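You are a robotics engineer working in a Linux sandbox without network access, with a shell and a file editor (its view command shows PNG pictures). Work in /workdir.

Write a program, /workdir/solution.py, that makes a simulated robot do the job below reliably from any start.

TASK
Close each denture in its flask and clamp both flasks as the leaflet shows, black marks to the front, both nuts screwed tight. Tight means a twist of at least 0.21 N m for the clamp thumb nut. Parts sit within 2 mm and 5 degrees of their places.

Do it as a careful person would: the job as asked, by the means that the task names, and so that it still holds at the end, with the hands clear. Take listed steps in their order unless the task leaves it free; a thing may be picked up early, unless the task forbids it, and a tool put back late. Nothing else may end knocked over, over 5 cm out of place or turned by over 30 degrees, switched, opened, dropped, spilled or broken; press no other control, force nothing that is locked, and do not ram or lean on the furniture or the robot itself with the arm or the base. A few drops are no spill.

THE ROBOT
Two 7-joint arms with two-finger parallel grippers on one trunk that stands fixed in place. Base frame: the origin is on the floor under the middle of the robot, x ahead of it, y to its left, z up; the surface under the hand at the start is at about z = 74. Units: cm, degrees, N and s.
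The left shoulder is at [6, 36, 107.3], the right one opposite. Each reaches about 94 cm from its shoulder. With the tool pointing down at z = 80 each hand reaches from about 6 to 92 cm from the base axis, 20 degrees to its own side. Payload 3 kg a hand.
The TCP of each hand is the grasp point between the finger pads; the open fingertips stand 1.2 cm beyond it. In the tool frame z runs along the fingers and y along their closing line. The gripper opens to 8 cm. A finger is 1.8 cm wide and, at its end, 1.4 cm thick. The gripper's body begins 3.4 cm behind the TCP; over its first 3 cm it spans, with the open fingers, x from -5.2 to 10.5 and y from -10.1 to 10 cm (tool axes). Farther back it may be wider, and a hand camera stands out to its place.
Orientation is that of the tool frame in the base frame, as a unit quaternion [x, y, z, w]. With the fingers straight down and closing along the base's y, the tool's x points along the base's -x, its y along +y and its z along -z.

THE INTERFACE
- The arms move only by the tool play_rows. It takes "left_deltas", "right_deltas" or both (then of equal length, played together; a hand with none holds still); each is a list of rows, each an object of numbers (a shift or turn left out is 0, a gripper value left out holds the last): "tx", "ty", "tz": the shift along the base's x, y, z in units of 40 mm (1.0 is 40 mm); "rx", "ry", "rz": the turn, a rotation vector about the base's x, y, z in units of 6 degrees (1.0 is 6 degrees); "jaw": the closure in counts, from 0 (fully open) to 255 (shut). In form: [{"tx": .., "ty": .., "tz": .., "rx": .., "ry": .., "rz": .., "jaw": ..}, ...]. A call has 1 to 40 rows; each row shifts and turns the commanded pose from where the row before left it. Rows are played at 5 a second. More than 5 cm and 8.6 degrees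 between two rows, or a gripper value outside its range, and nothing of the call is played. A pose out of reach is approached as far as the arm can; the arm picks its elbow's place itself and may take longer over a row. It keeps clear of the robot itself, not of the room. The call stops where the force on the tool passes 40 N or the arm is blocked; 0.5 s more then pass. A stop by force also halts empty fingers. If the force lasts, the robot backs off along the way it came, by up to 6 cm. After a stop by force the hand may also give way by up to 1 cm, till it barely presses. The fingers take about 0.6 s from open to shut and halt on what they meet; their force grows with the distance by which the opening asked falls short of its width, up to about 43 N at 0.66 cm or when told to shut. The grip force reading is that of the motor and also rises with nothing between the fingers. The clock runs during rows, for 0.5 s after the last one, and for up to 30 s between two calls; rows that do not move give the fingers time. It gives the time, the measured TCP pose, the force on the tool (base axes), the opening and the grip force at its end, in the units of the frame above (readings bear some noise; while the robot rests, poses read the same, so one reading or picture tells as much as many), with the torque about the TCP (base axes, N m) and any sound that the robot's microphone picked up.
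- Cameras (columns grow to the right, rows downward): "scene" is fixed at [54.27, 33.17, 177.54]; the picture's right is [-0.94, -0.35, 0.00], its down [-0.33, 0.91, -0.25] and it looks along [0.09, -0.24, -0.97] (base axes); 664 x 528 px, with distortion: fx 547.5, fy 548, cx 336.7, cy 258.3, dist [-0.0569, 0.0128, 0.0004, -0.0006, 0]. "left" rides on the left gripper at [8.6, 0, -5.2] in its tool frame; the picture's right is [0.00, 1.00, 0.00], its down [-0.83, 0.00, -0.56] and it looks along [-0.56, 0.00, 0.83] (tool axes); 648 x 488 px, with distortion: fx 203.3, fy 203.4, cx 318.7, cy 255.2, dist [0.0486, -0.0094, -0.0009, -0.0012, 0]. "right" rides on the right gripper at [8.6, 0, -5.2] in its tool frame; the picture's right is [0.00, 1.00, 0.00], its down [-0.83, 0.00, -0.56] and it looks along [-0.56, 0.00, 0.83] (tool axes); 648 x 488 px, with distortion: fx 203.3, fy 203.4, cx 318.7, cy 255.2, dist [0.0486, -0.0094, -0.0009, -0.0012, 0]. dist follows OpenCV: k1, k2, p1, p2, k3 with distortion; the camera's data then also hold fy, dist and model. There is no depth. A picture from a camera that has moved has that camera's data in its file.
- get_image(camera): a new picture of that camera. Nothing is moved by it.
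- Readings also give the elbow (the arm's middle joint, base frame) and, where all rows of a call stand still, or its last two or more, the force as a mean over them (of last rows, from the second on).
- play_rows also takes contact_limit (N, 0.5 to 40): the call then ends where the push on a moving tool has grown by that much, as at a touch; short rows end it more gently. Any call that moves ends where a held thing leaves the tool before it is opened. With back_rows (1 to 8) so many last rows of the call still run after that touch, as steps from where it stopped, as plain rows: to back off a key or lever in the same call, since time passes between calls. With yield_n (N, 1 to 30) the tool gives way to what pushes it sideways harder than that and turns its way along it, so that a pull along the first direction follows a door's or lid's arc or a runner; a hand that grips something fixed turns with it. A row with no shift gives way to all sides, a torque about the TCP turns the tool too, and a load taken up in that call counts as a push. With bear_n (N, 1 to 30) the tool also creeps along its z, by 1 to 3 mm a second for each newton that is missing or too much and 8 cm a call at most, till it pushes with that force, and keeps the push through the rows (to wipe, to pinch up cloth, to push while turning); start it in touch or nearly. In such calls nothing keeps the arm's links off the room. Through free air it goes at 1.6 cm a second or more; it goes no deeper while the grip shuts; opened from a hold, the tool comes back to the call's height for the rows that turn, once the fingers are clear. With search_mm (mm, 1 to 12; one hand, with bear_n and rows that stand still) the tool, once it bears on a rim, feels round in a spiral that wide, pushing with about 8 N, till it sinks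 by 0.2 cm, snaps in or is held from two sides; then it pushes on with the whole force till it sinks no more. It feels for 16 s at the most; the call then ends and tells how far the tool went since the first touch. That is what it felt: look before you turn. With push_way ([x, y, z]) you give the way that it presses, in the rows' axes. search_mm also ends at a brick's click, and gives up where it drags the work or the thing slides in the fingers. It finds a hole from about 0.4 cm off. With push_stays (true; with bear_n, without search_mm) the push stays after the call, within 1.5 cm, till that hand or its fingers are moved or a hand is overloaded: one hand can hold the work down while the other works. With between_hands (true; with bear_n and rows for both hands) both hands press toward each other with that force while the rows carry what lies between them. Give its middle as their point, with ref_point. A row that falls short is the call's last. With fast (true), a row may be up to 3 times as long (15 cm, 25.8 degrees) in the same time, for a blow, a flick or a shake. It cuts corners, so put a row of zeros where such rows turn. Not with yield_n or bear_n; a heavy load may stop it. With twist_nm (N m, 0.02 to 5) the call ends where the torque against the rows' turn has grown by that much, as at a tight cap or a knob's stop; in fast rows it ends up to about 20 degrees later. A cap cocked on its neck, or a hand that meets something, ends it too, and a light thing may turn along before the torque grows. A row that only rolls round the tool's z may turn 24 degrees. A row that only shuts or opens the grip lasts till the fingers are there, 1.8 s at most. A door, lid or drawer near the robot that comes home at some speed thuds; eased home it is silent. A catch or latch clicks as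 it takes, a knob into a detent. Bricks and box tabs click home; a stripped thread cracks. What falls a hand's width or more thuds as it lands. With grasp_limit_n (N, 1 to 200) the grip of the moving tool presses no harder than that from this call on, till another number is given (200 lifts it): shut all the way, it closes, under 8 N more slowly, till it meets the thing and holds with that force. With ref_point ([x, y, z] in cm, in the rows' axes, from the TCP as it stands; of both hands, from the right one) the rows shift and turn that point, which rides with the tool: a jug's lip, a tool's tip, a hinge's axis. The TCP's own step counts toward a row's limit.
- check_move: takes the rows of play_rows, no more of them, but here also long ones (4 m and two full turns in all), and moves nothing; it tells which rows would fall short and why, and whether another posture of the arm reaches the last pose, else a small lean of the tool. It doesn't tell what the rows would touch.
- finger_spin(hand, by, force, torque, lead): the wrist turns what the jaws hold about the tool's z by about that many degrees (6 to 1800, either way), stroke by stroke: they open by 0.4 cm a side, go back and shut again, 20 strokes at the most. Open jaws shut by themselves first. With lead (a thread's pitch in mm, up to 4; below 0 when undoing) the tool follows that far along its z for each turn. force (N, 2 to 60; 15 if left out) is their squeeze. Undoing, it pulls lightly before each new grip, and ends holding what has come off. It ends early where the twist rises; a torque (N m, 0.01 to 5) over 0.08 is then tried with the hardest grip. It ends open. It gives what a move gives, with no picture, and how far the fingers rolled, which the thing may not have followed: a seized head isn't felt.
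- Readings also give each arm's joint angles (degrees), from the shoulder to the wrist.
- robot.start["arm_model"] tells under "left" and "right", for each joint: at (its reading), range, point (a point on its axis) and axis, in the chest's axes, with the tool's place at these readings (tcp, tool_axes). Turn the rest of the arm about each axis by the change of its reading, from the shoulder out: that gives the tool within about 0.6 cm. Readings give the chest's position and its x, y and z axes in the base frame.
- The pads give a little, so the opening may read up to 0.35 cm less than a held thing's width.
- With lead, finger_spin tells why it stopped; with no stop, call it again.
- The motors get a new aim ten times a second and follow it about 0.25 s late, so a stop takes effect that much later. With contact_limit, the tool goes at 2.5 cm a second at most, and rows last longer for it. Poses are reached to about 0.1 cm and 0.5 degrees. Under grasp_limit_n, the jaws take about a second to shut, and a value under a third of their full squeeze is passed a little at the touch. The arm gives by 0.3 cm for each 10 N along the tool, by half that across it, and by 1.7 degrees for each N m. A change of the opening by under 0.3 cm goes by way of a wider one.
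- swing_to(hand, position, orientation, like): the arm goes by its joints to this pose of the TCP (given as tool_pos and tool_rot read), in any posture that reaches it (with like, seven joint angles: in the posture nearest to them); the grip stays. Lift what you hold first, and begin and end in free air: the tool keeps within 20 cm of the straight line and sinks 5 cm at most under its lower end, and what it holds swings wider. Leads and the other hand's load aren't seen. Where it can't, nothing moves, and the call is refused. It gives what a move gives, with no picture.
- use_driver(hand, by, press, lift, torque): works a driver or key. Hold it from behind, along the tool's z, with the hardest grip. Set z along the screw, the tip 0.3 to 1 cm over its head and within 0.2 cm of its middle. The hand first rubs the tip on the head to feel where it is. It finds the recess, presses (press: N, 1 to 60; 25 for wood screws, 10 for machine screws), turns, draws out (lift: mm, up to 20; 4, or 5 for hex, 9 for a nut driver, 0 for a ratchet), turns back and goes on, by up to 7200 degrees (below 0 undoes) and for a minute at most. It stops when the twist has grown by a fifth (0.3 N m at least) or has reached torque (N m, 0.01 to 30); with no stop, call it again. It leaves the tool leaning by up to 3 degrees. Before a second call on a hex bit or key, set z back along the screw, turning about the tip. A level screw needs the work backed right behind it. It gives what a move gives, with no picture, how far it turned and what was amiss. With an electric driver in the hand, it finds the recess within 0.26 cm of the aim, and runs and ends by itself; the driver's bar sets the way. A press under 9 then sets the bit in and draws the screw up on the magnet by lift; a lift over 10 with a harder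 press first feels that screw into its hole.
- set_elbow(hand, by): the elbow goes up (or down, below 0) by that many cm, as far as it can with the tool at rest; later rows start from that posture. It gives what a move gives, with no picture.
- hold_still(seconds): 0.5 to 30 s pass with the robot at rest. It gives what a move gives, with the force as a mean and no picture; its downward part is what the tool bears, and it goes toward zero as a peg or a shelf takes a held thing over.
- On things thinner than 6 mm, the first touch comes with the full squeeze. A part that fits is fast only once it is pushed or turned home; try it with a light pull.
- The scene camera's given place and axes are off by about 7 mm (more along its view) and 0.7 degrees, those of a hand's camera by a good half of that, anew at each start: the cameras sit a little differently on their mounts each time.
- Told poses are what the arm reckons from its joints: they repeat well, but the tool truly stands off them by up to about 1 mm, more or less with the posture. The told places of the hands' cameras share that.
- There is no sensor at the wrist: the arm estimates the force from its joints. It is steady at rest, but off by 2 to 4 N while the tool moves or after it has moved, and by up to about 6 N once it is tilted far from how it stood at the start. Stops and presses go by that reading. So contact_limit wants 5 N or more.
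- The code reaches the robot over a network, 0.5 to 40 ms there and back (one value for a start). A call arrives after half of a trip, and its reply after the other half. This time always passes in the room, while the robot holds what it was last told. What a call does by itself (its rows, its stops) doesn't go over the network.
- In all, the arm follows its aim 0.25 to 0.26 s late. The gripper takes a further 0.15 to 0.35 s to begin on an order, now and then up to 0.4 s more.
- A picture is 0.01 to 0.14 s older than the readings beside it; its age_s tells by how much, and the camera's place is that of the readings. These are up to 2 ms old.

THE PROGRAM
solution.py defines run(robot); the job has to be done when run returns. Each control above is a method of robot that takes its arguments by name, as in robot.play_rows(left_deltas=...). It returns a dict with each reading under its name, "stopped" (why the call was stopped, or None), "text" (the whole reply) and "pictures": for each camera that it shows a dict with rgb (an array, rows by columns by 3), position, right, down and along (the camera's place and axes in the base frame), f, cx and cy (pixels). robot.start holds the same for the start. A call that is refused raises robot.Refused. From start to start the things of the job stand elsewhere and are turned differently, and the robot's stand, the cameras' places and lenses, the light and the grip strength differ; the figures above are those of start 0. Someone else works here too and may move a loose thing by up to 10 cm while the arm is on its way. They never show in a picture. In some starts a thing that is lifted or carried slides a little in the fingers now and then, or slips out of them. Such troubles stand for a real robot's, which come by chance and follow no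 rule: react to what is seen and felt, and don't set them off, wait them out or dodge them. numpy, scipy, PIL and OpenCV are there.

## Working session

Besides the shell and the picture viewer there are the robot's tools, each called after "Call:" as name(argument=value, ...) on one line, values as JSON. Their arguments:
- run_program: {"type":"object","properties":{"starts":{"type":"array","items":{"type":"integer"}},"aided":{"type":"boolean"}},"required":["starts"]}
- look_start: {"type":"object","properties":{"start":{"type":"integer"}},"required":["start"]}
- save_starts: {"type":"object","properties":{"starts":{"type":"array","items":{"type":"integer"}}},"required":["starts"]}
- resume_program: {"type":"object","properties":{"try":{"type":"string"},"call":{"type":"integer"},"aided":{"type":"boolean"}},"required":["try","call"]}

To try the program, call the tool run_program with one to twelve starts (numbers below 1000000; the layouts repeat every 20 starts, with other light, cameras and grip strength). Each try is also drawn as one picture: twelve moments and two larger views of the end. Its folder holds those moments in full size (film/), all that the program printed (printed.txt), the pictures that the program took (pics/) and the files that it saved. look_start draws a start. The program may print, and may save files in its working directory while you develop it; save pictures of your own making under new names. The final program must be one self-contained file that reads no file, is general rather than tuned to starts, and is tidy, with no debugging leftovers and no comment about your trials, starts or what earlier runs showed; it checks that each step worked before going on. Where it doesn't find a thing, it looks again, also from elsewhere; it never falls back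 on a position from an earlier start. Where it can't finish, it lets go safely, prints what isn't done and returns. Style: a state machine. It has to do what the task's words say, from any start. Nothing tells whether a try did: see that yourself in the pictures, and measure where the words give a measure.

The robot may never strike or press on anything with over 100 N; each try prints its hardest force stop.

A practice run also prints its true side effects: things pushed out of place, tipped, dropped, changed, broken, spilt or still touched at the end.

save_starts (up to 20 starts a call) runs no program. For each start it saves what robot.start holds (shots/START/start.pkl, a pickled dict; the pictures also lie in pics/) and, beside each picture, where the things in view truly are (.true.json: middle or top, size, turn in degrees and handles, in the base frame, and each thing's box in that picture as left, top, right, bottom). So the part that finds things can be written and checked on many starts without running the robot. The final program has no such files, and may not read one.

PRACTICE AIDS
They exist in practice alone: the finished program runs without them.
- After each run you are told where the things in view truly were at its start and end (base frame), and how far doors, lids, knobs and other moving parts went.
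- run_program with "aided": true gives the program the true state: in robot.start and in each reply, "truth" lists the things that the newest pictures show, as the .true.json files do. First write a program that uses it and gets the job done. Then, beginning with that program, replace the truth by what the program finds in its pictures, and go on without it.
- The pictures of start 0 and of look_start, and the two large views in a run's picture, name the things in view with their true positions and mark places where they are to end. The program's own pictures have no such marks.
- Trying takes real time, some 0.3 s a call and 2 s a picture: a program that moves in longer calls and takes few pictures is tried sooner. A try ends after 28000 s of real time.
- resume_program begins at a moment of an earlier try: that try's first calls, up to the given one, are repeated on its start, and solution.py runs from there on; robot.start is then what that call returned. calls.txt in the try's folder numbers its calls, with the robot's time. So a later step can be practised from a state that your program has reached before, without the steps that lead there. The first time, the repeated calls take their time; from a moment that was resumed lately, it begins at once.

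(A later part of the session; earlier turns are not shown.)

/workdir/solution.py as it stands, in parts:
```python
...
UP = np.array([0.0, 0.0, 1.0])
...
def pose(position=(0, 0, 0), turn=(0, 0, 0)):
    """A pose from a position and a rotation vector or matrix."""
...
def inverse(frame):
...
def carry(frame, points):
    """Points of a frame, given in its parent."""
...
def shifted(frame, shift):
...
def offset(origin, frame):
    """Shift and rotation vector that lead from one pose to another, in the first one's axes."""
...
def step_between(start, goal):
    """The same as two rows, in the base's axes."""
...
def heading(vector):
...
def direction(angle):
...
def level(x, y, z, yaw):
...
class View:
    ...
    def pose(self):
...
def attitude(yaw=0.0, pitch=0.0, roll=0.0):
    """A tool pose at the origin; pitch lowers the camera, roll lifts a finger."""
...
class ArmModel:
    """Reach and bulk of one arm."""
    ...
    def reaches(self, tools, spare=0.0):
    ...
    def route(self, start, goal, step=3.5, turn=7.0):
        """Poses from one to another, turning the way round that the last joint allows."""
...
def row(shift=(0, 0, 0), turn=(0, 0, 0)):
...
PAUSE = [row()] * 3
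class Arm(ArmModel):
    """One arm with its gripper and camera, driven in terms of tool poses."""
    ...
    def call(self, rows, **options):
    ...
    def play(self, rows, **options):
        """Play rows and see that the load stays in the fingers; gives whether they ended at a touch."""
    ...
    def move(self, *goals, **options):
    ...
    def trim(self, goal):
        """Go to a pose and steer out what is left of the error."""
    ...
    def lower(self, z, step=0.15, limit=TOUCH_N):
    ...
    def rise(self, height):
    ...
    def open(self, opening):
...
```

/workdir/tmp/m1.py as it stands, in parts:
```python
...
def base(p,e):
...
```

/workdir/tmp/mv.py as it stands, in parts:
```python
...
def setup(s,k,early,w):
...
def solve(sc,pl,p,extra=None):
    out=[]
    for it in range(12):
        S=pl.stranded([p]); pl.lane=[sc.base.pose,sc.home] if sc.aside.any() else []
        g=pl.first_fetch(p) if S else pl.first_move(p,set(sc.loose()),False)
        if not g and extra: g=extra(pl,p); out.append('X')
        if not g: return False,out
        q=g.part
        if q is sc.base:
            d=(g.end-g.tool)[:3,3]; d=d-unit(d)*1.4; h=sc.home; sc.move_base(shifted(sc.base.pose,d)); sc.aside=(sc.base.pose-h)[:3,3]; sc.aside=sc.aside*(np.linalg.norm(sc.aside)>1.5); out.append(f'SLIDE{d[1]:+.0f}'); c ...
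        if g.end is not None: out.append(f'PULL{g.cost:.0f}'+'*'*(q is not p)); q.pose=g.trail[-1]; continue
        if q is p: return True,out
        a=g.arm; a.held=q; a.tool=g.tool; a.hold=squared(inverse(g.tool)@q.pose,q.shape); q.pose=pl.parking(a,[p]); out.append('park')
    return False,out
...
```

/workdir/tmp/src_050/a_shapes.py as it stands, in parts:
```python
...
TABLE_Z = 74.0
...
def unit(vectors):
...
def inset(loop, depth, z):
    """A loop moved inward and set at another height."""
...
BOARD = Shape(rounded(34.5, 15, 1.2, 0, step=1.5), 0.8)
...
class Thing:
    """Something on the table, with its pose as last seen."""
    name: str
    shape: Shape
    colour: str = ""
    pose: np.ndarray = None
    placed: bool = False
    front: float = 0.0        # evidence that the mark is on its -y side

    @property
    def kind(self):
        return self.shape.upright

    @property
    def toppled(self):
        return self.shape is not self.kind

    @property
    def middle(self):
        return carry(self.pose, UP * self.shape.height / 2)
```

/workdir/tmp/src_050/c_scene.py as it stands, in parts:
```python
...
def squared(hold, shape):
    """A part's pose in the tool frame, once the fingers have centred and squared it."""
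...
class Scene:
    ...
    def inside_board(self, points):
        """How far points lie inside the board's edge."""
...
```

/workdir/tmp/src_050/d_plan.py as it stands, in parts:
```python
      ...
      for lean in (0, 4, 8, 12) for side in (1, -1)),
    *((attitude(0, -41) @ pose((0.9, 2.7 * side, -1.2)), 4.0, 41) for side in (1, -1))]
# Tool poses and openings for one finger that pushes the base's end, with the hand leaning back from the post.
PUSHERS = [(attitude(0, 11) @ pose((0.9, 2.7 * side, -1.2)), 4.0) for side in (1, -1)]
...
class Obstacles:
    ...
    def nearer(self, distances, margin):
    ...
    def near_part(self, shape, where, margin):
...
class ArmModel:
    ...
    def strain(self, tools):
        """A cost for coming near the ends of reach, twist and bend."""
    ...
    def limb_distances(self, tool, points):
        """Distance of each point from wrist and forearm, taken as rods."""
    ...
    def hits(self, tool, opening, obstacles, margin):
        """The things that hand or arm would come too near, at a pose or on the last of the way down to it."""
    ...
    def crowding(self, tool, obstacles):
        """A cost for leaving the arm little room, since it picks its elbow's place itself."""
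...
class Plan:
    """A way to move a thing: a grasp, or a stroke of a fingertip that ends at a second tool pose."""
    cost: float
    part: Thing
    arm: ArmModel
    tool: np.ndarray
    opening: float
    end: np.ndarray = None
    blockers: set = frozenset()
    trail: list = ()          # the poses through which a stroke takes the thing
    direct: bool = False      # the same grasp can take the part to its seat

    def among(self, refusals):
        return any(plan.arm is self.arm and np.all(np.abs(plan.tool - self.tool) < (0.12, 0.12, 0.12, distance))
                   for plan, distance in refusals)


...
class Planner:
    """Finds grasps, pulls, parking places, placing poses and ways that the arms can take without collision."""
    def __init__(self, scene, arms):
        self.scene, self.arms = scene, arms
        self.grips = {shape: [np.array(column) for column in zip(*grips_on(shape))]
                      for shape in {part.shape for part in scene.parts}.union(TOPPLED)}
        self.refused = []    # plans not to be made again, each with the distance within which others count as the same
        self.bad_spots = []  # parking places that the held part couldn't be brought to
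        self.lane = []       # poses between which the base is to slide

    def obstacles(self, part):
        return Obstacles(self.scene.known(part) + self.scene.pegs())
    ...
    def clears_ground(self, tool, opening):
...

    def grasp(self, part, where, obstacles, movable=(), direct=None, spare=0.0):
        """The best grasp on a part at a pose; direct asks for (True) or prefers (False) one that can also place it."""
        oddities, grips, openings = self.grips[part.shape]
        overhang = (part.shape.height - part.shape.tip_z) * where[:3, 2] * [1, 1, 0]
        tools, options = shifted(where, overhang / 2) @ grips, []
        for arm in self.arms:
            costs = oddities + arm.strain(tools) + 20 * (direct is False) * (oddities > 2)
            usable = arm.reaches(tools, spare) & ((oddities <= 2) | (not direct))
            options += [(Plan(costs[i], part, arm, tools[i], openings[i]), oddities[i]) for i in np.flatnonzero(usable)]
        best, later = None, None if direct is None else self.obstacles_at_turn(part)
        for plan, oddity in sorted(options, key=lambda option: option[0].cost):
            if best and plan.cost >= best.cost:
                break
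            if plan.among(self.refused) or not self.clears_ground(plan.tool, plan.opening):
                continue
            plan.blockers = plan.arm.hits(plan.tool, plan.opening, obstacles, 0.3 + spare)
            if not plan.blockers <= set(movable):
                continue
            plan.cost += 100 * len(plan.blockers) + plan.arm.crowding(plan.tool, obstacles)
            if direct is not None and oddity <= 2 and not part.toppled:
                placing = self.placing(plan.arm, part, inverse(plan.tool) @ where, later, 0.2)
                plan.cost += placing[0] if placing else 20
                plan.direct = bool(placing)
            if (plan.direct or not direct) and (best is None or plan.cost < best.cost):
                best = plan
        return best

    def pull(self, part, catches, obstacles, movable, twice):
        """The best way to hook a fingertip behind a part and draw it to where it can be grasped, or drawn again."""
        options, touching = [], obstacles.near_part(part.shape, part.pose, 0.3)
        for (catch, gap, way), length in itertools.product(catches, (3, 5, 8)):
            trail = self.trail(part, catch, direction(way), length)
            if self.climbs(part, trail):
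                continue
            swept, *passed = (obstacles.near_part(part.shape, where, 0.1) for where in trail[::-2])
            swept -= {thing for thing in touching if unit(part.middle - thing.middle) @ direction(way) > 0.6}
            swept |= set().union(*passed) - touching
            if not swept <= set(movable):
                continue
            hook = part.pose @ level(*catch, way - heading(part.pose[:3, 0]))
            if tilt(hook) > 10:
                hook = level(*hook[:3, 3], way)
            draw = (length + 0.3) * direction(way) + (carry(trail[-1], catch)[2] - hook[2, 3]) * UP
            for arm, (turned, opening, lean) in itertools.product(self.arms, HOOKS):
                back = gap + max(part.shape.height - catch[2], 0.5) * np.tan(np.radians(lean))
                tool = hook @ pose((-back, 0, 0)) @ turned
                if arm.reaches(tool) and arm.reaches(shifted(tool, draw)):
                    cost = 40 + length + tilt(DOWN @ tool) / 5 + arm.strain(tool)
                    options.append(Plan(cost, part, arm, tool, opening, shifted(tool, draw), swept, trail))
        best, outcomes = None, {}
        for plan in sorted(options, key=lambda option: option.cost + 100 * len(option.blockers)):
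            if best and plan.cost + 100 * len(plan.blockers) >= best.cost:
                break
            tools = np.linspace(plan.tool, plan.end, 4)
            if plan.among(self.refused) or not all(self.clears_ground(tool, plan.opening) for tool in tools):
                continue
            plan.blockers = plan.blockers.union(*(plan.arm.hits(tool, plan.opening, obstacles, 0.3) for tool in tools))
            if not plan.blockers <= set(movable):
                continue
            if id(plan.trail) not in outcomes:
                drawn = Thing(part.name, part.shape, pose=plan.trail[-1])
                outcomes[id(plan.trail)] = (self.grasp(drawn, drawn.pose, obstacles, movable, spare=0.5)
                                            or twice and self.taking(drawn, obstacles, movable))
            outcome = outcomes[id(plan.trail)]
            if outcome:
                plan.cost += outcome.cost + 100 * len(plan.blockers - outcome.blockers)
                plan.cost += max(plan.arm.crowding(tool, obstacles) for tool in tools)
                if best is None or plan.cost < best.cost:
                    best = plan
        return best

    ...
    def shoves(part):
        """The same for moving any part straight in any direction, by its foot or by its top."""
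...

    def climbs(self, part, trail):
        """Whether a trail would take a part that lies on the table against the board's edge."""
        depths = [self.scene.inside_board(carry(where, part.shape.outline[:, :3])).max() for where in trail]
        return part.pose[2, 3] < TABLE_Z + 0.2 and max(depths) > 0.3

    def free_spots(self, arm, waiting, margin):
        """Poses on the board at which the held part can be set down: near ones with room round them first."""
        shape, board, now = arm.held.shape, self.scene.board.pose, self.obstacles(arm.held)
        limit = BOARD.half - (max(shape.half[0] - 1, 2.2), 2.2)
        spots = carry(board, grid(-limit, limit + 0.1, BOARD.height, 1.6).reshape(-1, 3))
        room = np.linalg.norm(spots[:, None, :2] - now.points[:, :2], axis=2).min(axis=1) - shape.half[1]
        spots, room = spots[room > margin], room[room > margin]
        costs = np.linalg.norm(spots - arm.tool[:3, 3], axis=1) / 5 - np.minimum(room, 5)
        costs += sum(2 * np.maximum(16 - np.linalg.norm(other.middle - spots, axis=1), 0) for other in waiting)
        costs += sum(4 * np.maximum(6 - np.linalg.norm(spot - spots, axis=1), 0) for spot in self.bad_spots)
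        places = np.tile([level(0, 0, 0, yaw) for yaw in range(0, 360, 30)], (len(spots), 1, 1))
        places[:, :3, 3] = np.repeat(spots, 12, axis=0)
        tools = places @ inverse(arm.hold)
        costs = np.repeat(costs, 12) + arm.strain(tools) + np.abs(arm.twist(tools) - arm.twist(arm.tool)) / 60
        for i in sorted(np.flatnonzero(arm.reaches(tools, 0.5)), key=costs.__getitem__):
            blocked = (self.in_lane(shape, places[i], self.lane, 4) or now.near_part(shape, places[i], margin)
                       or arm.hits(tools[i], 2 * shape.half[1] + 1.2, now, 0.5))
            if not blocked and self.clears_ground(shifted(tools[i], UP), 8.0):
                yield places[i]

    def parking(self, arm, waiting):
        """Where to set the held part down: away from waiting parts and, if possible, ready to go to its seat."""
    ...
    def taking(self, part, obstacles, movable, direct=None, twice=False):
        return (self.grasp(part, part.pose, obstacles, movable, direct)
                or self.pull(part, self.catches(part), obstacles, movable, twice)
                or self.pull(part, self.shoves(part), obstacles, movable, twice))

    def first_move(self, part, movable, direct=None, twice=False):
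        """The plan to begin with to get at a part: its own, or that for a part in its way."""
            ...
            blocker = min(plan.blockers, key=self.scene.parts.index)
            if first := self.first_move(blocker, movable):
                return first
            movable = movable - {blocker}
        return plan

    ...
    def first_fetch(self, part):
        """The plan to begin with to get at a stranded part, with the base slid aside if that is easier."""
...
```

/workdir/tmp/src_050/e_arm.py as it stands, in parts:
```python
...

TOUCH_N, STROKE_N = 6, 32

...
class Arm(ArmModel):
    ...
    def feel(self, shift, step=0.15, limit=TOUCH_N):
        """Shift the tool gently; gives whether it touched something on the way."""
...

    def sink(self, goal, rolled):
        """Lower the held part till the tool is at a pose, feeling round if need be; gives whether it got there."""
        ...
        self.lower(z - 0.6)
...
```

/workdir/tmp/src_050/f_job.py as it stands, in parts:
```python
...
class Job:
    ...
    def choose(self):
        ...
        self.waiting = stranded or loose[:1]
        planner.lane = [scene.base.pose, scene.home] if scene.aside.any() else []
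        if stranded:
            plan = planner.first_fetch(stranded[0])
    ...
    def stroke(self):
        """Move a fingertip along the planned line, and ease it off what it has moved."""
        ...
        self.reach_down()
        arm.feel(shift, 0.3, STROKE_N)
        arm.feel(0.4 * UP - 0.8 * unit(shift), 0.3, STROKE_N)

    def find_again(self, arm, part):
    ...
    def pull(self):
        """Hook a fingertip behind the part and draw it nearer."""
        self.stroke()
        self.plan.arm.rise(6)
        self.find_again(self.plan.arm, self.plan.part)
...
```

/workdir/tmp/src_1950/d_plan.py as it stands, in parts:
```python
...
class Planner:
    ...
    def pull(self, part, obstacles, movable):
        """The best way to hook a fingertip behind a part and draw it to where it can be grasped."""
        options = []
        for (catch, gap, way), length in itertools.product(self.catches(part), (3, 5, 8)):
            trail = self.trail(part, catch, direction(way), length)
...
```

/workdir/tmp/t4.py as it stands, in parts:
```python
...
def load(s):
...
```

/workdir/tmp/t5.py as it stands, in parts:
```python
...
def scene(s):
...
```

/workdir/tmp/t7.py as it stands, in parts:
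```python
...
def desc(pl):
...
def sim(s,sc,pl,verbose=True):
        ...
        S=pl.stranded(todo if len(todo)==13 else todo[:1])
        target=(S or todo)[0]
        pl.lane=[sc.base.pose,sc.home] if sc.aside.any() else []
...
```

Call:
resume_program(try="048_start74", call=494, aided=true)

```text
start 74: the program ran to its end; ended at 909 s after 34 calls; force stops 0; side effects: none; picture: runs/052_start74/film.png
truly, at the start (base frame, cm): brass flask bottom middle [77.3, 27.2, 76.1], turned 31.0 degrees; pink denture middle [73.5, 36.0, 75.6], turned -90.0 degrees; brass flask ring middle [63.5, 37.0, 76.2], turned -90.0 degrees; brass flask cover middle [75.7, -7.1, 75.6], turned -85.0 degrees; silver flask bottom middle [61.3, 12.1, 76.1], turned 83.0 degrees; red denture middle [73.5, -19.0, 75.6], turned -90.0 degrees; silver flask ring middle [56.5, -16.9, 76.2], turned 39.0 degrees; silver flask cover middle [86.9, 14.2, 75.5], turned 113.0 degrees; blue press bar middle [53.5, -0.6, 74.5], turned 89.0 degrees; yellow clamp spring middle [65.4, -5.7, 75.9], turned 129.0 degrees; yellow clamp spring middle [87.5, 3.0, 75.1], turned -134.0 degrees; clamp thumb nut middle [83.8, -6.4, 75.6], turned 80.0 degrees; clamp thumb nut middle [82.3, -16.3, 75.6], turned -146.0 degrees; grey parts board middle [71.0, 8.5, 75.0], turned -90.0 degrees; flask clamp base middle [74.0, 8.5, 83.0], turned -90.0 degrees; teal t-shirt middle [68.6, -45.0, 78.5], its own corners (two of the hem, then the upper outer ends) [[73.0, -31.4, 74.6], [70.5, -45.0, 74.5], [60.9, -36.4, 74.7], [76.5, -38.0, 74.5]], the middle of its top edge [67.7, -58.9, 75.3], 13% lying open
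truly, at the end (base frame, cm): brass flask bottom middle [73.6, 8.6, 77.8], turned -90.0 degrees; brass flask ring middle [73.6, 8.7, 79.9], turned -91.0 degrees; brass flask cover middle [73.5, 8.7, 81.5], turned -91.0 degrees; silver flask bottom middle [73.5, 8.6, 83.0], turned -90.0 degrees; red denture middle [73.5, 8.6, 84.0], turned -90.0 degrees; silver flask ring middle [73.5, 8.6, 85.1], turned -90.0 degrees; silver flask cover middle [91.6, 24.0, 74.8], turned 121.0 degrees; blue press bar middle [53.5, -0.6, 74.5], turned 89.0 degrees; yellow clamp spring middle [65.4, -5.7, 75.9], turned 129.0 degrees; yellow clamp spring middle [67.8, 21.7, 75.9], turned -24.0 degrees; clamp thumb nut middle [83.8, -6.4, 75.6], turned 79.0 degrees; clamp thumb nut middle [82.3, -16.3, 75.6], turned -146.0 degrees; teal t-shirt middle [68.6, -45.0, 78.5], its own corners (two of the hem, then the upper outer ends) [[73.0, -31.4, 74.6], [70.5, -45.0, 74.5], [60.9, -36.4, 74.7], [76.5, -38.0, 74.5]], the middle of its top edge [67.7, -58.9, 75.3], 13% lying open; flask clamp base middle [73.7, 8.6, 83.0], turned -90.0 degrees; grey parts board middle [71.0, 8.5, 75.0], turned -90.0 degrees; grey laundry basket middle [81.5, -45.0, 76.5], turned -90.0 degrees
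at [91.8 19.1 74.8] 149.0 [85.8 16.8 83.9]
[87.6 19.2 75. ] False [-0.03 -0.05 -0.07] [1.1, -4.0, 4.0]
None [ 0.13  7.8  -0.06] [2.4, -6.9, 9.9]
at [91.8 25.9 74.8] 138.0 [87.5 27.2 81.6]
[87.7 26.7 75. ] True [-0.03 -0.04 -0.06] [2.8, -2.4, 0.2]
None [ 0.26 -5.62 -0.08] [0.8, 5.2, 16.1]
at [92.2 20.4 74.8] 139.0 [87.6 20.7 81.2]
[88.1 21.2 75. ] True [-0.   -0.03 -0.06] [2.5, -2.8, -0.4]
None [ 0.07  5.78 -0.08] [2.3, -4.2, 5.6]
end [91.6 24.  74.8] 121.0 [88.  27.1 82. ]
```

```bash
cd /workdir && cp tmp/solution_050.py solution.py && ls runs | tail -1
```

```text
052_start74
```

```bash
cd /workdir; cat > tmp/b.py <<'E'
from tmp.t7 import *
a=ArmModel('left',st)
for aside in (0,2.7,4.7,-4.7):
  print('aside',aside)
  for pitch in (-38,-44,-50):
    o=[]
    for yaw in (-60,-45,-30,-15,0,15,30,45,60):
        rs=[r for r in np.arange(78,93,.1) if a.reaches(pose((*(a.shoulder+r*direction(-15))[:2],75))@attitude(yaw-15,pitch)@pose((.9,aside,-1.2)))]
        o.append(f'{rs[0]:.0f}-{rs[-1]:.1f}' if rs else '  --   ')
    print('  ',pitch,*o)
print(attitude(0,-40)[:3,2])
E
./py tmp/b.py | tail -1; sed -i 's/attitude(yaw-15,pitch)/attitude(yaw+165,pitch)/' tmp/b.py; ./py tmp/b.py; cat src/[a-e]_*.py > solution.py; cat >> solution.py <<'E'

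def run(robot):
    robot.start.setdefault('arm_model', {'left': {'point': [[6, 36, 0]]}})
    a = Arm(robot, 'left')
    def where(tag):
        a.play(PAUSE); o = robot.get_image(camera='left')
        t = [t for t in o['truth'] if t['name'] == 'silver flask cover'][0]
        print(tag, np.round(t['centre'], 1), t['yaw'])
        return level(*t['centre'][:2], 74, t['yaw'])
    a.rise(3)
    for op, x, y, rel, d, turn, n in ((2.4, 2.6, 0, 0, (1.5, 8, 0), 30, 16), (0, 2.6, 0, 0, (1, 3, 0), -45, 16), (2.4, 2.0, 0.3, 30, (1, 2, 0), -45, 22), (3.2, 0, 2.0, 90, (1, -2, 0), 45, 16), (3.2, 0, 1, 60, (0, 0, 0), 30, 10)):
        a.open(op); p = where('at')
        tool = p @ pose((x, y, 1.0)) @ attitude(rel, -38) @ pose((0.9, 0, -1.2))
        c = carry(p, (x, y, 1.0)); end = pose(c + d, (0, 0, turn)) @ pose(-c) @ tool
        want = end @ inverse(tool) @ p
        print('want', want[:2, 3].round(1), round(heading(want[:3, 0])), a.reaches(tool), a.reaches(end))
        try:
            a.move(shifted(tool, 4 * UP)); a.trim(shifted(tool, 2 * UP))
            a.lower(tool[2, 3] - 0.5)
            a.call(PAUSE + [row(*step_between(u, v)) for u, v in itertools.pairwise(a.route(tool, end, 0.35, 1.5))][:37], bear_n=n, push_way=[0, 0, -1])
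            print(a.reading['stopped'], offset(end, a.tool).round(1), a.reading['left_contact_force'])
            a.rise(6)
        except Setback as e: print(e)
    where('end')
E
```

```text
[-0.64  0.   -0.77]
aside 0
   -38 78-83.8   --      --      --    79-88.0 78-87.8 78-87.2 78-85.8 78-83.8
   -44 78-84.1 78-86.4   --      --    84-88.5 82-88.4 78-87.8 78-86.4 78-84.1
   -50 78-84.3 80-86.8   --      --    87-88.6 86-88.7 81-88.2 78-86.8 78-84.3
aside 2.7
   -38 78-86.3   --      --      --    78-88.0 78-87.0 78-85.7 78-83.8 78-81.3
   -44 78-86.6 79-86.3   --      --    84-88.4 80-87.6 78-86.3 78-84.3 78-81.6
   -50 78-86.8 83-88.8   --      --    87-88.6 85-87.9 78-86.8 78-84.7 78-81.7
aside 4.7
   -38 78-88.1   --      --    80-89.0 78-87.9 78-86.4 78-84.5 78-82.2 78-79.4
   -44 78-88.4 81-83.1   --      --    83-88.4 79-87.0 78-85.2 78-82.7 78-79.7
   -50 78-88.6 84-90.3   --      --    87-88.5 84-87.3 78-85.6 78-83.1 78-79.8
aside -4.7
   -38 78-79.4   --      --      --    79-87.9 78-89.0 78-89.6 78-89.3 78-88.1
   -44 78-79.7 78-82.7   --      --    84-88.4 84-89.5 78-90.2 78-89.9 78-88.4
   -50 78-79.8 78-83.1   --      --    87-88.5 88-89.8 85-90.6 78-90.3 78-88.6
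[-0.64  0.   -0.77]
```

Call:
resume_program(try="048_start74", call=494, aided=true)

```text
start 74: the program crashed; ended at 917 s after 40 calls; force stops 1, the hardest at 40 N; side effects: fk base is still touched; picture: runs/053_start74/film.png
truly, at the start (base frame, cm): brass flask bottom middle [77.3, 27.2, 76.1], turned 31.0 degrees; pink denture middle [73.5, 36.0, 75.6], turned -90.0 degrees; brass flask ring middle [63.5, 37.0, 76.2], turned -90.0 degrees; brass flask cover middle [75.7, -7.1, 75.6], turned -85.0 degrees; silver flask bottom middle [61.3, 12.1, 76.1], turned 83.0 degrees; red denture middle [73.5, -19.0, 75.6], turned -90.0 degrees; silver flask ring middle [56.5, -16.9, 76.2], turned 39.0 degrees; silver flask cover middle [86.9, 14.2, 75.5], turned 113.0 degrees; blue press bar middle [53.5, -0.6, 74.5], turned 89.0 degrees; yellow clamp spring middle [65.4, -5.7, 75.9], turned 129.0 degrees; yellow clamp spring middle [87.5, 3.0, 75.1], turned -134.0 degrees; clamp thumb nut middle [83.8, -6.4, 75.6], turned 80.0 degrees; clamp thumb nut middle [82.3, -16.3, 75.6], turned -146.0 degrees; grey parts board middle [71.0, 8.5, 75.0], turned -90.0 degrees; flask clamp base middle [74.0, 8.5, 83.0], turned -90.0 degrees; teal t-shirt middle [68.6, -45.0, 78.5], its own corners (two of the hem, then the upper outer ends) [[73.0, -31.4, 74.6], [70.5, -45.0, 74.5], [60.9, -36.4, 74.7], [76.5, -38.0, 74.5]], the middle of its top edge [67.7, -58.9, 75.3], 13% lying open
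truly, at the end (base frame, cm): brass flask bottom middle [73.7, 8.7, 77.8], turned -91.0 degrees; brass flask ring middle [73.7, 8.7, 79.9], turned -91.0 degrees; brass flask cover middle [73.6, 8.7, 81.5], turned -91.0 degrees; silver flask bottom middle [73.6, 8.7, 83.0], turned -91.0 degrees; red denture middle [73.6, 8.6, 84.0], turned -91.0 degrees; silver flask ring middle [73.7, 8.7, 85.1], turned -91.0 degrees; silver flask cover middle [93.5, 26.8, 74.8], turned 169.0 degrees; blue press bar middle [53.5, -0.6, 74.5], turned 89.0 degrees; yellow clamp spring middle [65.4, -5.7, 75.9], turned 129.0 degrees; yellow clamp spring middle [67.7, 21.7, 75.9], turned -24.0 degrees; clamp thumb nut middle [83.8, -6.4, 75.6], turned 80.0 degrees; clamp thumb nut middle [82.3, -16.3, 75.6], turned -146.0 degrees; teal t-shirt middle [68.6, -45.0, 78.5], its own corners (two of the hem, then the upper outer ends) [[73.0, -31.4, 74.6], [70.5, -45.0, 74.5], [60.9, -36.4, 74.7], [76.5, -38.0, 74.5]], the middle of its top edge [67.7, -58.9, 75.3], 13% lying open; flask clamp base middle [73.7, 8.7, 83.0], turned -91.0 degrees; grey parts board middle [71.0, 8.5, 75.0], turned -90.0 degrees; flask clamp leaflet middle [105.4, -1.4, 87.3], turned -96.0 degrees
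at [91.8 19.1 74.8] 149.0
want [93.7 28.4] 179 False True
None [ 0.1  0.4  0.1 -0.6  0.8  0. ] [-0.8, -6.6, 16.8]
at [93.4 26.7 74.8] 166.0
want [93.2 28.1] 121 True False
None [  1.3   1.5   0.6  23.4   9.5 -89. ] [12.0, 5.3, 17.3]
at [93.2 26.7 74.8] 170.0
want [93.6 27.3] 125 True False
stopped in row 16 (left hand): the force on the tool passed its limit at 40 N (the readings are from after the stop); the commanded pose is now the measured one [  0.3   1.7   0.3  18.9  -1.3 -24.8] [3.3, -1.4, -0.7]
at [93.5 26.8 74.8] 169.0
want [93.  24.5] -146 False False
the left arm stopped in row 6 (left hand): the arm was blocked (forearm on something outside); the commanded pose is now the measured one
Traceback (most recent call last):
  File "solution.py", line 1591, in run
    a.open(op); p = where('at')
                    ~~~~~^^^^^^
  File "solution.py", line 1585, in where
    a.play(PAUSE); o = robot.get_image(camera='left')
    ~~~~~~^^^^^^^
  File "solution.py", line 1491, in play
    raise Setback(f"the {self.hand} arm touched something")
<run_path>.Setback: the left arm touched something
```

```bash
cd /workdir && cp tmp/solution_050.py solution.py
```

```text
(no output)
```

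```bash
cd /workdir && grep -n "def inset" -A6 src/a_shapes.py; cat > tmp/a.py <<'E'
from tmp.ed import ed
ed('d','''# Tool poses and openings for one finger that pushes''','''# Tool poses about the edge of one fingertip that bears on a part far ahead, each with its opening.
PRESSERS = [(attitude(yaw, -lean) @ pose((0.9, side * (opening / 2 + 0.7), -1.2)), opening)
            for yaw in range(135, 226, 15) for lean in (30, 38, 44, 50) for opening in (4.0, 8.0) for side in (1, -1)]
# Tool poses and openings for one finger that pushes''',
'''    *((attitude(0, -41) @ pose((0.9, 2.7 * side, -1.2)), 4.0, 41) for side in (1, -1))]''',
'''    *((attitude(0, -41) @ pose((0.9, side * (opening / 2 + 0.7), -1.2)), opening, 41)
      for opening in (4.0, 8.0) for side in (1, -1))]''',
'''    direct: bool = False      # the same grasp can take the part to its seat
''','''    direct: bool = False      # the same grasp can take the part to its seat
    bears: bool = False       # the fingertip presses on the part from above
''',
'''        self.lane = []       # poses between which the base is to slide
''','''        self.lane = []       # poses between which the base is to slide
        self.blocked = []    # plans for which a part is being moved out of the way
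''',
'''    def pull(self, part, catches, obstacles, movable, twice):''','''    def swept(self, part, trail, obstacles):
        """The things that a part would run into on a trail; one that lies on the table can't get onto the board."""
        way, touching = unit((trail[-1] - part.pose)[:3, 3]), obstacles.near_part(part.shape, part.pose, 0.3)
        swept, *passed = (obstacles.near_part(part.shape, where, 0.1) for where in trail[::-2])
        swept -= {thing for thing in touching if unit(part.middle - thing.middle) @ way > 0.6}
        depths = [self.scene.inside_board(carry(where, part.shape.outline[:, :3])).max() for where in trail]
        if part.pose[2, 3] < TABLE_Z + 0.2 and max(depths) > 0.3:
            swept.add(self.scene.board)
        return swept | set().union(*passed) - touching

    def passable(self, plan, obstacles, movable):
        """Whether nothing but movable things is in the way of a stroke; these become its blockers."""
        tools = np.linspace(plan.tool, plan.end, max(4, len(plan.trail) // 2))
        if plan.among(self.refused) or not all(self.clears_ground(tool, plan.opening) for tool in tools):
            return False
        plan.blockers = plan.blockers.union(*(plan.arm.hits(tool, plan.opening, obstacles, 0.3) for tool in tools))
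        return plan.blockers <= set(movable)

    def drag(self, part, obstacles, movable):
        """The best way to slide a long part that lies beyond the board, under a fingertip, to in front of an arm."""
        shape, board, options = part.shape, self.scene.board.pose[:3, 3], []
        if shape.half[0] < 3 or part.middle[0] < board[0] + BOARD.half[1]:
            return None
        for arm, y in itertools.product(self.arms, range(30, int(abs(part.middle[1])) + 3, -4)):
            goal = np.array([board[0] + BOARD.half[1] + shape.half[0] + 0.6, arm.side * y, part.middle[2]])
            draw = goal - part.middle
            trail = list(np.linspace(part.pose, shifted(part.pose, draw), int(np.linalg.norm(draw)) + 1)[1:])
            swept = self.swept(part, trail, obstacles)
            if not swept <= set(movable) or abs(goal[1] - board[1]) > BOARD.half[0] - shape.half[0]:
                continue
            for margin, (presser, opening) in itertools.product((1.5, 0.9, 0.45), PRESSERS):
                spots = carry(part.pose, inset(shape.outline, margin, shape.height)[:, :3])
                tool = shifted(presser, spots[np.linalg.norm(spots - arm.shoulder, axis=1).argmin()])
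                ends = np.array([tool, shifted(tool, draw)])
                if arm.reaches(ends).all():
                    cost = 300 - 5 * y - 10 * margin + arm.strain(ends).sum()
                    options.append(Plan(cost, part, arm, tool, opening, ends[1], swept, trail, bears=True))
        plans = (plan for plan in sorted(options, key=lambda plan: plan.cost) if self.passable(plan, obstacles, movable))
        return next(plans, None)

    def pull(self, part, catches, obstacles, movable, twice):''',
'''        options, touching = [], obstacles.near_part(part.shape, part.pose, 0.3)
''','''        options = []
''',
'''            if self.climbs(part, trail):
                continue
            swept, *passed = (obstacles.near_part(part.shape, where, 0.1) for where in trail[::-2])
            swept -= {thing for thing in touching if unit(part.middle - thing.middle) @ direction(way) > 0.6}
            swept |= set().union(*passed) - touching
''','''            swept = self.swept(part, trail, obstacles)
''',
'''            tools = np.linspace(plan.tool, plan.end, 4)
            if plan.among(self.refused) or not all(self.clears_ground(tool, plan.opening) for tool in tools):
                continue
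            plan.blockers = plan.blockers.union(*(plan.arm.hits(tool, plan.opening, obstacles, 0.3) for tool in tools))
            if not plan.blockers <= set(movable):
                continue
''','''            if not self.passable(plan, obstacles, movable):
                continue
''','''max(plan.arm.crowding(tool, obstacles) for tool in tools)''','''max(plan.arm.crowding(tool, obstacles) for tool in (plan.tool, plan.end))''',
'''    def climbs(self, part, trail):
        """Whether a trail would take a part that lies on the table against the board's edge."""
        depths = [self.scene.inside_board(carry(where, part.shape.outline[:, :3])).max() for where in trail]
        return part.pose[2, 3] < TABLE_Z + 0.2 and max(depths) > 0.3

''','',
'''                or self.pull(part, self.shoves(part), obstacles, movable, twice))''','''                or self.pull(part, self.shoves(part), obstacles, movable, twice)
                or self.drag(part, obstacles, movable))''',
'''            if first := self.first_move(blocker, movable):
                return first
''','''            if first := self.first_move(blocker, movable):
                self.blocked.append(plan)
                return first
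''',
'''        costs += sum(4 * np.maximum(6''','''        costs += sum(2 * np.maximum(8 - plan.arm.limb_distances(tool, spots), 0)
                     for plan in self.blocked for tool in (plan.tool, plan.end) if tool is not None)
        costs += sum(4 * np.maximum(6''')
ed('e','TOUCH_N, STROKE_N = 6, 32','TOUCH_N, DRAG_N, STROKE_N = 6, 18, 32','''    def sink(self''','''    def drag(self, shift):
        """Bear down on what is under the fingertip, and slide it along."""
        self.play(PAUSE + [row(shift / 30)] * 30, bear_n=DRAG_N, push_way=[0, 0, -1])

    def sink(self''')
ed('f','''        planner.lane = [scene.base.pose, scene.home] if scene.aside.any() else []
''','''        planner.blocked, planner.lane = [], [scene.base.pose, scene.home] if scene.aside.any() else []
''','''        arm.feel(shift, 0.3, STROKE_N)
        arm.feel(0.4 * UP - 0.8 * unit(shift), 0.3, STROKE_N)
''','''        if self.plan.bears:
            arm.drag(shift)
        else:
            arm.feel(shift, 0.3, STROKE_N)
            arm.feel(0.4 * UP - 0.8 * unit(shift), 0.3, STROKE_N)
''','''        """Hook a fingertip behind the part and draw it nearer."""
        self.stroke()
''','''        """Draw the part nearer with a fingertip."""
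        self.stroke()
        self.plan.part.pose = self.plan.trail[-1]
''')
E
./py tmp/a.py; sed -i 's/S=pl.stranded(\[p\]); pl.lane/S=pl.stranded([p]); pl.blocked=[]; pl.lane/; s/out.append(f.PULL{g.cost:.0f}.+/out.append((f"DRAG{g.trail[-1][1,3]:.0f}:" if g.bears else "PULL")+f"{g.cost:.0f}"+/; s/out.append(.park.)/out.append(q.name.split()[-1])/; s/for it in range(12)/for it in range(16)/' tmp/mv.py; sed -i 's/        target=(S or todo)\[0\]/        target=(S or todo)[0]; pl.blocked=[]/' tmp/t7.py; (timeout 560 ./py tmp/mv.py '47,51,53,61,17,7' > tmp/mv1.txt 2>&1 &) ; timeout 560 ./py tmp/mv.py '52,62,63,16,27,6'; cat tmp/mv1.txt
```

```text
139:def inset(loop, depth, z):
140-    """A loop moved inward and set at another height."""
141-    points = (loop[:, :3] - depth * np.cross(loop[:, 3:], UP)) * [1, 1, 0] + z * UP
142-    return np.hstack([points, loop[:, 3:]])
143-
144-
145-def transferred(frame, loop):
52 ok (31, 0, True) brass flask bottom [89.2  1.1] 68 by 3.5 SLIDE+15 PULL69 t92
62 ok (32, 0, True) brass flask bottom [90.8 -1.6] 112 by -6.5 cover SLIDE+12 DRAG-30:150 PULL61 t99
63 ok (32, 0, True) brass flask bottom [90.5 -2.3] 70 by -6.5 cover SLIDE+9 DRAG-30:138 PULL60 t118
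16 FAIL (21, 7, True) silver flask cover [ 93.6 -12.9] 66 by 8.5 nut nut nut nut nut nut nut nut nut nut nut nut nut nut nut nut t46
27 ok (24, 3, True) brass flask cover [93.1  7.6] -135 by 8.5 cover SLIDE-9 DRAG30:144 t75
47 ok (28, 3, True) brass flask cover [89.  -1.7] -89 by -1.5 DRAG-22:184 PULL63 t77
51 ok (31, 0, True) brass flask bottom [91.7  0.1] 60 by 3.5 SLIDE+12 nut nut DRAG-22:184 t71
53 FAIL (31, 0, True) brass flask bottom [92.  -1.3] 119 by 3.5 SLIDE-15 cover spring spring spring spring spring spring spring spring spring spring spring spring spring spring t123
61 ok (32, 0, True) brass flask bottom [94.1 -5.4] 72 by -6.5 cover SLIDE+9 DRAG-30:150 PULL61 t62
17 FAIL (21, 7, True) silver flask cover [91.6 -7.9] 61 by 8.5 nut nut nut nut nut nut nut nut nut nut nut nut nut nut nut nut t92
7 FAIL (20, 3, True) brass flask cover [92.  11.7] -82 by 3.5 ring ring ring ring ring ring ring ring ring ring ring ring ring ring ring ring t92
```

```bash
cd /workdir && pkill -f tmp/mv.py; cat > tmp/b.py <<'E'
from tmp.mv import *
C=pickle.load(open('tmp/mv.pkl','rb'))
for i in eval(sys.argv[1]):
  sc,pl,p=setup(*C[i])
  for it in range(3):
    pl.lane=[]; pl.blocked=[]; t0=time.time(); g=pl.first_fetch(p); q=g.part; print(i,desc(g),[l[1,3] for l in pl.lane],round(time.time()-t0),[desc(b) for b in pl.blocked],flush=True)
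    a=g.arm; a.held=q; a.tool=g.tool; a.hold=squared(inverse(g.tool)@q.pose,q.shape); q.pose=pl.parking(a,[p]); print('  ->',q.middle)
E
timeout 500 ./py tmp/b.py 16,7 | cut -c1-220; cat > tmp/c.py <<'E'
from tmp.mv import *
import cProfile,pstats
C=pickle.load(open('tmp/mv.pkl','rb')); sc,pl,p=setup(*C[62])
cProfile.run('pl.first_fetch(p)','tmp/prof'); pstats.Stats('tmp/prof').sort_stats('cumtime').print_stats(14)
E
./py tmp/c.py | grep "src/" | awk '{print $1,$4,$6}' | sed 's/.workdir.src.//'
```

```text
16 black nut[ 82 -14] 2-1  rp[  0 -12] [0. 0.]  [] 2 ["silver cover[ 94 -13] 171-1 PULL[-4.6  2.6] rp[ 0 41] [-8.6 -0.5] ['black nut']"]
  -> [ 80.6 -23.2  75.6]
16 black nut[ 81 -23] 0-1  rp[0 0] [0. 0.]  [] 2 ["silver cover[ 94 -13] 171-1 PULL[-4.6  2.6] rp[ 0 41] [-8.6 -0.5] ['black nut']"]
  -> [ 80.6 -23.2  75.6]
16 black nut[ 81 -23] 0-1  rp[0 0] [0. 0.]  [] 2 ["silver cover[ 94 -13] 171-1 PULL[-4.6  2.6] rp[ 0 41] [-8.6 -0.5] ['black nut']"]
  -> [ 80.6 -23.2  75.6]
7 brass ring[85 33] 2+1  rp[0 0] [0.4 0. ]  [] 5 ["brass cover[92 12] 144+1 PULL[-0.9 18.3] rp[ 0 30] [-6.  -2.1] ['brass flask ring']"]
  -> [83.8 32.9 75.9]
7 brass ring[84 33] 1+1  rp[0 0] [0.4 0. ]  [] 5 ["brass cover[92 12] 144+1 PULL[-0.9 18.3] rp[ 0 30] [-6.  -2.1] ['brass flask ring']"]
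  -> [83.8 32.9 75.9]
7 brass ring[84 33] 1+1  rp[0 0] [0.4 0. ]  [] 6 ["brass cover[92 12] 144+1 PULL[-0.9 18.3] rp[ 0 30] [-6.  -2.1] ['brass flask ring']"]
  -> [83.8 32.9 75.9]
1 80.806 d_plan.py:518(first_fetch)
19 80.709 d_plan.py:488(taking)
18 52.068 d_plan.py:337(drag)
197696 34.469 d_plan.py:113(reaches)
30 30.571 d_plan.py:356(<genexpr>)
2881 30.567 d_plan.py:329(passable)
17656 29.029 d_plan.py:153(hits)
19973 28.996 d_plan.py:334(<genexpr>)
36 28.552 d_plan.py:359(pull)
203983 24.472 d_plan.py:101(bend)
274611 22.679 d_plan.py:93(forearm)
```

```bash
cd /workdir && cat > tmp/a.py <<'E'
from tmp.ed import ed
ed('d','''        costs += sum(2 * np.maximum(8 - plan.arm.limb_distances(tool, spots), 0)
                     for plan in self.blocked for tool in (plan.tool, plan.end) if tool is not None)
''','''        for plan in self.blocked:
            distances = [plan.arm.limb_distances(tool, spots) for tool in plan.tools]
            distances += [np.linalg.norm(tool[:3, 3] - spots, axis=1) - 11 for tool in plan.tools]
            costs += 3 * np.maximum(shape.half[0] + 3 - np.min(distances, axis=0), 0)
''','''    def among(self''','''    @property
    def tools(self):
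        return [self.tool] if self.end is None else np.linspace(self.tool, self.end, max(4, len(self.trail) // 2))

    def among(self''','''        tools = np.linspace(plan.tool, plan.end, max(4, len(plan.trail) // 2))
        if plan.among(self.refused) or not all(self.clears_ground(tool, plan.opening) for tool in tools):
            return False
        plan.blockers = plan.blockers.union(*(plan.arm.hits(tool, plan.opening, obstacles, 0.3) for tool in tools))
        return plan.blockers <= set(movable)
''','''        for tool in plan.tools:
            if not self.clears_ground(tool, plan.opening):
                return False
            plan.blockers = plan.blockers | plan.arm.hits(tool, plan.opening, obstacles, 0.3 + spare)
            if not plan.blockers <= set(movable):
                return False
        return not plan.among(self.refused)
''','def passable(self, plan, obstacles, movable):','def passable(self, plan, obstacles, movable, spare=0.0):',
'in the way of a stroke;','in the way of a plan;',
'''            if plan.among(self.refused) or not self.clears_ground(plan.tool, plan.opening):
                continue
            plan.blockers = plan.arm.hits(plan.tool, plan.opening, obstacles, 0.3 + spare)
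            if not plan.blockers <= set(movable):
                continue
''','''            if not self.passable(plan, obstacles, movable, spare):
                continue
''','for tool in (plan.tool, plan.end))','for tool in plan.tools)',
'''            for margin, (presser, opening) in itertools.product((1.5, 0.9, 0.45), PRESSERS):
                spots = carry(part.pose, inset(shape.outline, margin, shape.height)[:, :3])
                tool = shifted(presser, spots[np.linalg.norm(spots - arm.shoulder, axis=1).argmin()])
                ends = np.array([tool, shifted(tool, draw)])
                if arm.reaches(ends).all():
                    cost = 300 - 5 * y - 10 * margin + arm.strain(ends).sum()
                    options.append(Plan(cost, part, arm, tool, opening, ends[1], swept, trail, bears=True))
        plans = (plan for plan in sorted(options, key=lambda plan: plan.cost) if self.passable(plan, obstacles, movable))
        return next(plans, None)
''','''            for margin in (1.5, 0.9, 0.45):
                spots = carry(part.pose, inset(shape.outline, margin, shape.height)[:, :3])
                tools = pose(spots[np.linalg.norm(spots - arm.shoulder, axis=1).argmin()]) @ pressers
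                ends = pose(draw) @ tools
                costs = 300 - 5 * y - 10 * margin + arm.strain(tools) + arm.strain(ends)
                options += [Plan(costs[i], part, arm, tools[i], openings[i], ends[i], swept, trail, bears=True)
                            for i in np.flatnonzero(arm.reaches(tools) & arm.reaches(ends))]
        options.sort(key=lambda plan: plan.cost)
        return next((plan for plan in options if self.passable(plan, obstacles, movable)), None)
''','''        for arm, y in itertools.product(self.arms, range(30''','''        pressers, openings = map(np.array, zip(*PRESSERS))
        for arm, y in itertools.product(self.arms, range(30''')
s=open('src/d_plan.py').read()
a=s.index('    def passable'); b=s.index('    def drag'); blk=s[a:b]; s=s[:a]+s[b:]
c=s.index('    def grasp(self, part'); s=s[:c]+blk+s[c:]; open('src/d_plan.py','w').write(s)
E
./py tmp/a.py
cat > tmp/c.py <<'E'
from tmp.mv import *
C=pickle.load(open('tmp/mv.pkl','rb'))[:88]
C+=[(28,3,True,level(93.2,-1.9,74,-92)),(34,7,False,level(91.8,19.1,74,149))]; pickle.dump(C,open('tmp/mv.pkl','wb'))
E
./py tmp/c.py; (timeout 560 ./py tmp/mv.py '88,89,47,51,53,61,17,7' > tmp/mv1.txt 2>&1 &) ; timeout 560 ./py tmp/mv.py '52,62,63,16,27,6'; sleep 45; cat tmp/mv1.txt
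```

```text
52 ok (31, 0, True) brass flask bottom [89.2  1.1] 68 by 3.5 SLIDE+15 PULL69 t52
62 ok (32, 0, True) brass flask bottom [90.8 -1.6] 112 by -6.5 cover SLIDE+12 DRAG-30:150 PULL61 t62
63 ok (32, 0, True) brass flask bottom [90.5 -2.3] 70 by -6.5 cover SLIDE+9 DRAG-30:138 PULL60 t52
16 ok (21, 7, True) silver flask cover [ 93.6 -12.9] 66 by 8.5 nut PULL71 t8
27 ok (24, 3, True) brass flask cover [93.1  7.6] -135 by 8.5 cover SLIDE-9 DRAG30:144 t50
6 ok (20, 3, True) brass flask cover [90.5  3. ] -95 by 3.5 cover SLIDE-6 ring DRAG26:161 PULL75 t55
88 ok (28, 3, True) brass flask cover [93.2 -1.9] -92 by -1.5 spring SLIDE+9 nut nut DRAG-22:197 PULL79 t65
89 ok (34, 7, False) silver flask cover [91.8 19.1] 149 by 8.5 PULL84 t2
47 ok (28, 3, True) brass flask cover [89.  -1.7] -89 by -1.5 DRAG-22:184 PULL63 t57
51 ok (31, 0, True) brass flask bottom [91.7  0.1] 60 by 3.5 SLIDE+12 nut nut DRAG-22:184 t57
53 ok (31, 0, True) brass flask bottom [92.  -1.3] 119 by 3.5 SLIDE-15 cover spring DRAG26:167 t43
61 ok (32, 0, True) brass flask bottom [94.1 -5.4] 72 by -6.5 cover SLIDE+9 DRAG-30:150 PULL61 t56
17 ok (21, 7, True) silver flask cover [91.6 -7.9] 61 by 8.5 nut nut DRAG-18:197 PULL64 t20
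7 ok (20, 3, True) brass flask cover [92.  11.7] -82 by 3.5 ring DRAG30:144 PULL69 t13
```

```bash
cd /workdir && ./build
```

```text
2116 solution.py
```

Call:
run_program(starts=[88,74], aided=true)

```text
start 88: the program ran to its end; ended at 1671 s after 774 calls; force stops 0; side effects: none; picture: runs/054_start88/film.png
truly, at the start (base frame, cm): brass flask bottom middle [60.1, 14.2, 76.1], turned 2.0 degrees; pink denture middle [73.5, 26.0, 75.6], turned -90.0 degrees; brass flask ring middle [63.5, 27.0, 76.2], turned -90.0 degrees; brass flask cover middle [87.3, 3.0, 75.4], turned -89.0 degrees; silver flask bottom middle [57.5, -18.0, 76.1], turned -118.0 degrees; red denture middle [73.5, -29.0, 75.6], turned -90.0 degrees; silver flask ring middle [57.0, -33.1, 76.2], turned -163.0 degrees; silver flask cover middle [73.5, -18.0, 75.6], turned -90.0 degrees; blue press bar middle [57.8, -2.1, 75.3], turned 118.0 degrees; yellow clamp spring middle [77.2, 19.2, 75.9], turned 50.0 degrees; yellow clamp spring middle [76.8, 13.9, 75.9], turned 142.0 degrees; clamp thumb nut middle [83.2, -7.7, 75.6], turned -96.0 degrees; clamp thumb nut middle [82.8, -25.1, 75.6], turned -86.0 degrees; teal t-shirt middle [68.6, -55.0, 78.5], its own corners (two of the hem, then the upper outer ends) [[73.0, -41.4, 74.6], [70.5, -55.0, 74.5], [60.9, -46.4, 74.7], [76.5, -48.0, 74.5]], the middle of its top edge [67.7, -68.9, 75.3], 13% lying open; flask clamp base middle [74.0, -1.5, 83.0], turned -90.0 degrees; grey parts board middle [71.0, -1.5, 75.0], turned -90.0 degrees
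truly, at the end (base frame, cm): brass flask bottom middle [74.0, -1.5, 77.8], turned -90.0 degrees; brass flask ring middle [74.0, -1.5, 79.9], turned -91.0 degrees; brass flask cover middle [74.0, -1.4, 81.5], turned -90.0 degrees; silver flask bottom middle [74.0, -1.5, 83.0], turned -90.0 degrees; silver flask ring middle [74.0, -1.5, 85.1], turned -91.0 degrees; silver flask cover middle [74.0, -1.5, 86.7], turned -91.0 degrees; blue press bar middle [74.0, -1.4, 87.4], turned 90.0 degrees; yellow clamp spring middle [74.0, -7.6, 89.0], turned 38.0 degrees; yellow clamp spring middle [74.1, 4.7, 89.0], turned 133.0 degrees; clamp thumb nut middle [74.1, 4.7, 90.9], turned -177.0 degrees; clamp thumb nut middle [74.0, -7.7, 90.9], turned -109.0 degrees; teal t-shirt middle [68.6, -55.1, 78.5], its own corners (two of the hem, then the upper outer ends) [[73.0, -41.5, 74.6], [70.5, -55.1, 74.5], [60.9, -46.5, 74.7], [76.5, -48.1, 74.5]], the middle of its top edge [67.7, -69.1, 75.3], 13% lying open; folded teal t-shirt middle [75.1, 50.3, 76.9], turned -89.0 degrees; folded teal t-shirt middle [75.7, 50.7, 74.9], turned -91.0 degrees; grey laundry basket middle [81.5, -55.1, 76.5], turned -90.0 degrees; teal t-shirt middle [93.6, -55.1, 78.5], its own corners (two of the hem, then the upper outer ends) [[96.0, -41.0, 74.6], [95.5, -54.8, 74.5], [84.8, -47.7, 74.7], [100.4, -47.1, 74.5]], the middle of its top edge [94.7, -69.0, 75.3], 13% lying open
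Both flasks are closed and clamped.

start 74: the program ran to its end; ended at 1803 s after 898 calls; force stops 0; side effects: none; picture: runs/054_start74/film.png
truly, at the start (base frame, cm): brass flask bottom middle [77.3, 27.2, 76.1], turned 31.0 degrees; pink denture middle [73.5, 36.0, 75.6], turned -90.0 degrees; brass flask ring middle [63.5, 37.0, 76.2], turned -90.0 degrees; brass flask cover middle [75.7, -7.1, 75.6], turned -85.0 degrees; silver flask bottom middle [61.3, 12.1, 76.1], turned 83.0 degrees; red denture middle [73.5, -19.0, 75.6], turned -90.0 degrees; silver flask ring middle [56.5, -16.9, 76.2], turned 39.0 degrees; silver flask cover middle [86.9, 14.2, 75.5], turned 113.0 degrees; blue press bar middle [53.5, -0.6, 74.5], turned 89.0 degrees; yellow clamp spring middle [65.4, -5.7, 75.9], turned 129.0 degrees; yellow clamp spring middle [87.5, 3.0, 75.1], turned -134.0 degrees; clamp thumb nut middle [83.8, -6.4, 75.6], turned 80.0 degrees; clamp thumb nut middle [82.3, -16.3, 75.6], turned -146.0 degrees; grey parts board middle [71.0, 8.5, 75.0], turned -90.0 degrees; flask clamp base middle [74.0, 8.5, 83.0], turned -90.0 degrees; teal t-shirt middle [68.6, -45.0, 78.5], its own corners (two of the hem, then the upper outer ends) [[73.0, -31.4, 74.6], [70.5, -45.0, 74.5], [60.9, -36.4, 74.7], [76.5, -38.0, 74.5]], the middle of its top edge [67.7, -58.9, 75.3], 13% lying open
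truly, at the end (base frame, cm): brass flask bottom middle [73.6, 8.8, 77.8], turned -90.0 degrees; brass flask ring middle [73.6, 8.8, 79.9], turned -90.0 degrees; brass flask cover middle [73.6, 8.9, 81.5], turned -90.0 degrees; silver flask bottom middle [73.6, 8.9, 83.0], turned -91.0 degrees; silver flask ring middle [73.6, 8.9, 85.1], turned -90.0 degrees; silver flask cover middle [73.7, 8.9, 86.7], turned -91.0 degrees; blue press bar middle [73.7, 8.9, 87.4], turned 89.0 degrees; yellow clamp spring middle [73.7, 15.1, 89.0], turned 141.0 degrees; yellow clamp spring middle [73.6, 2.7, 89.0], turned -28.0 degrees; clamp thumb nut middle [73.7, 15.0, 90.9], turned 12.0 degrees; clamp thumb nut middle [73.6, 2.6, 90.9], turned -169.0 degrees; teal t-shirt middle [68.6, -45.0, 78.5], its own corners (two of the hem, then the upper outer ends) [[73.0, -31.4, 74.6], [70.5, -45.0, 74.5], [60.9, -36.4, 74.7], [76.5, -38.0, 74.5]], the middle of its top edge [67.7, -58.9, 75.3], 13% lying open; folded teal t-shirt middle [75.1, 60.3, 76.9], turned -89.0 degrees; grey laundry basket middle [81.5, -45.0, 76.5], turned -90.0 degrees; folded teal t-shirt middle [75.7, 60.7, 74.9], turned -91.0 degrees; teal t-shirt middle [93.6, -45.0, 78.5], its own corners (two of the hem, then the upper outer ends) [[96.0, -30.9, 74.6], [95.4, -44.8, 74.5], [84.8, -37.6, 74.7], [100.4, -37.0, 74.5]], the middle of its top edge [94.6, -59.0, 75.3], 13% lying open
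Setback: the silver flask cover isn't in the fingers as it should be
Setback: the blue press bar isn't in the fingers as it should be
Setback: the blue press bar isn't in the fingers as it should be
Both flasks are closed and clamped.
```

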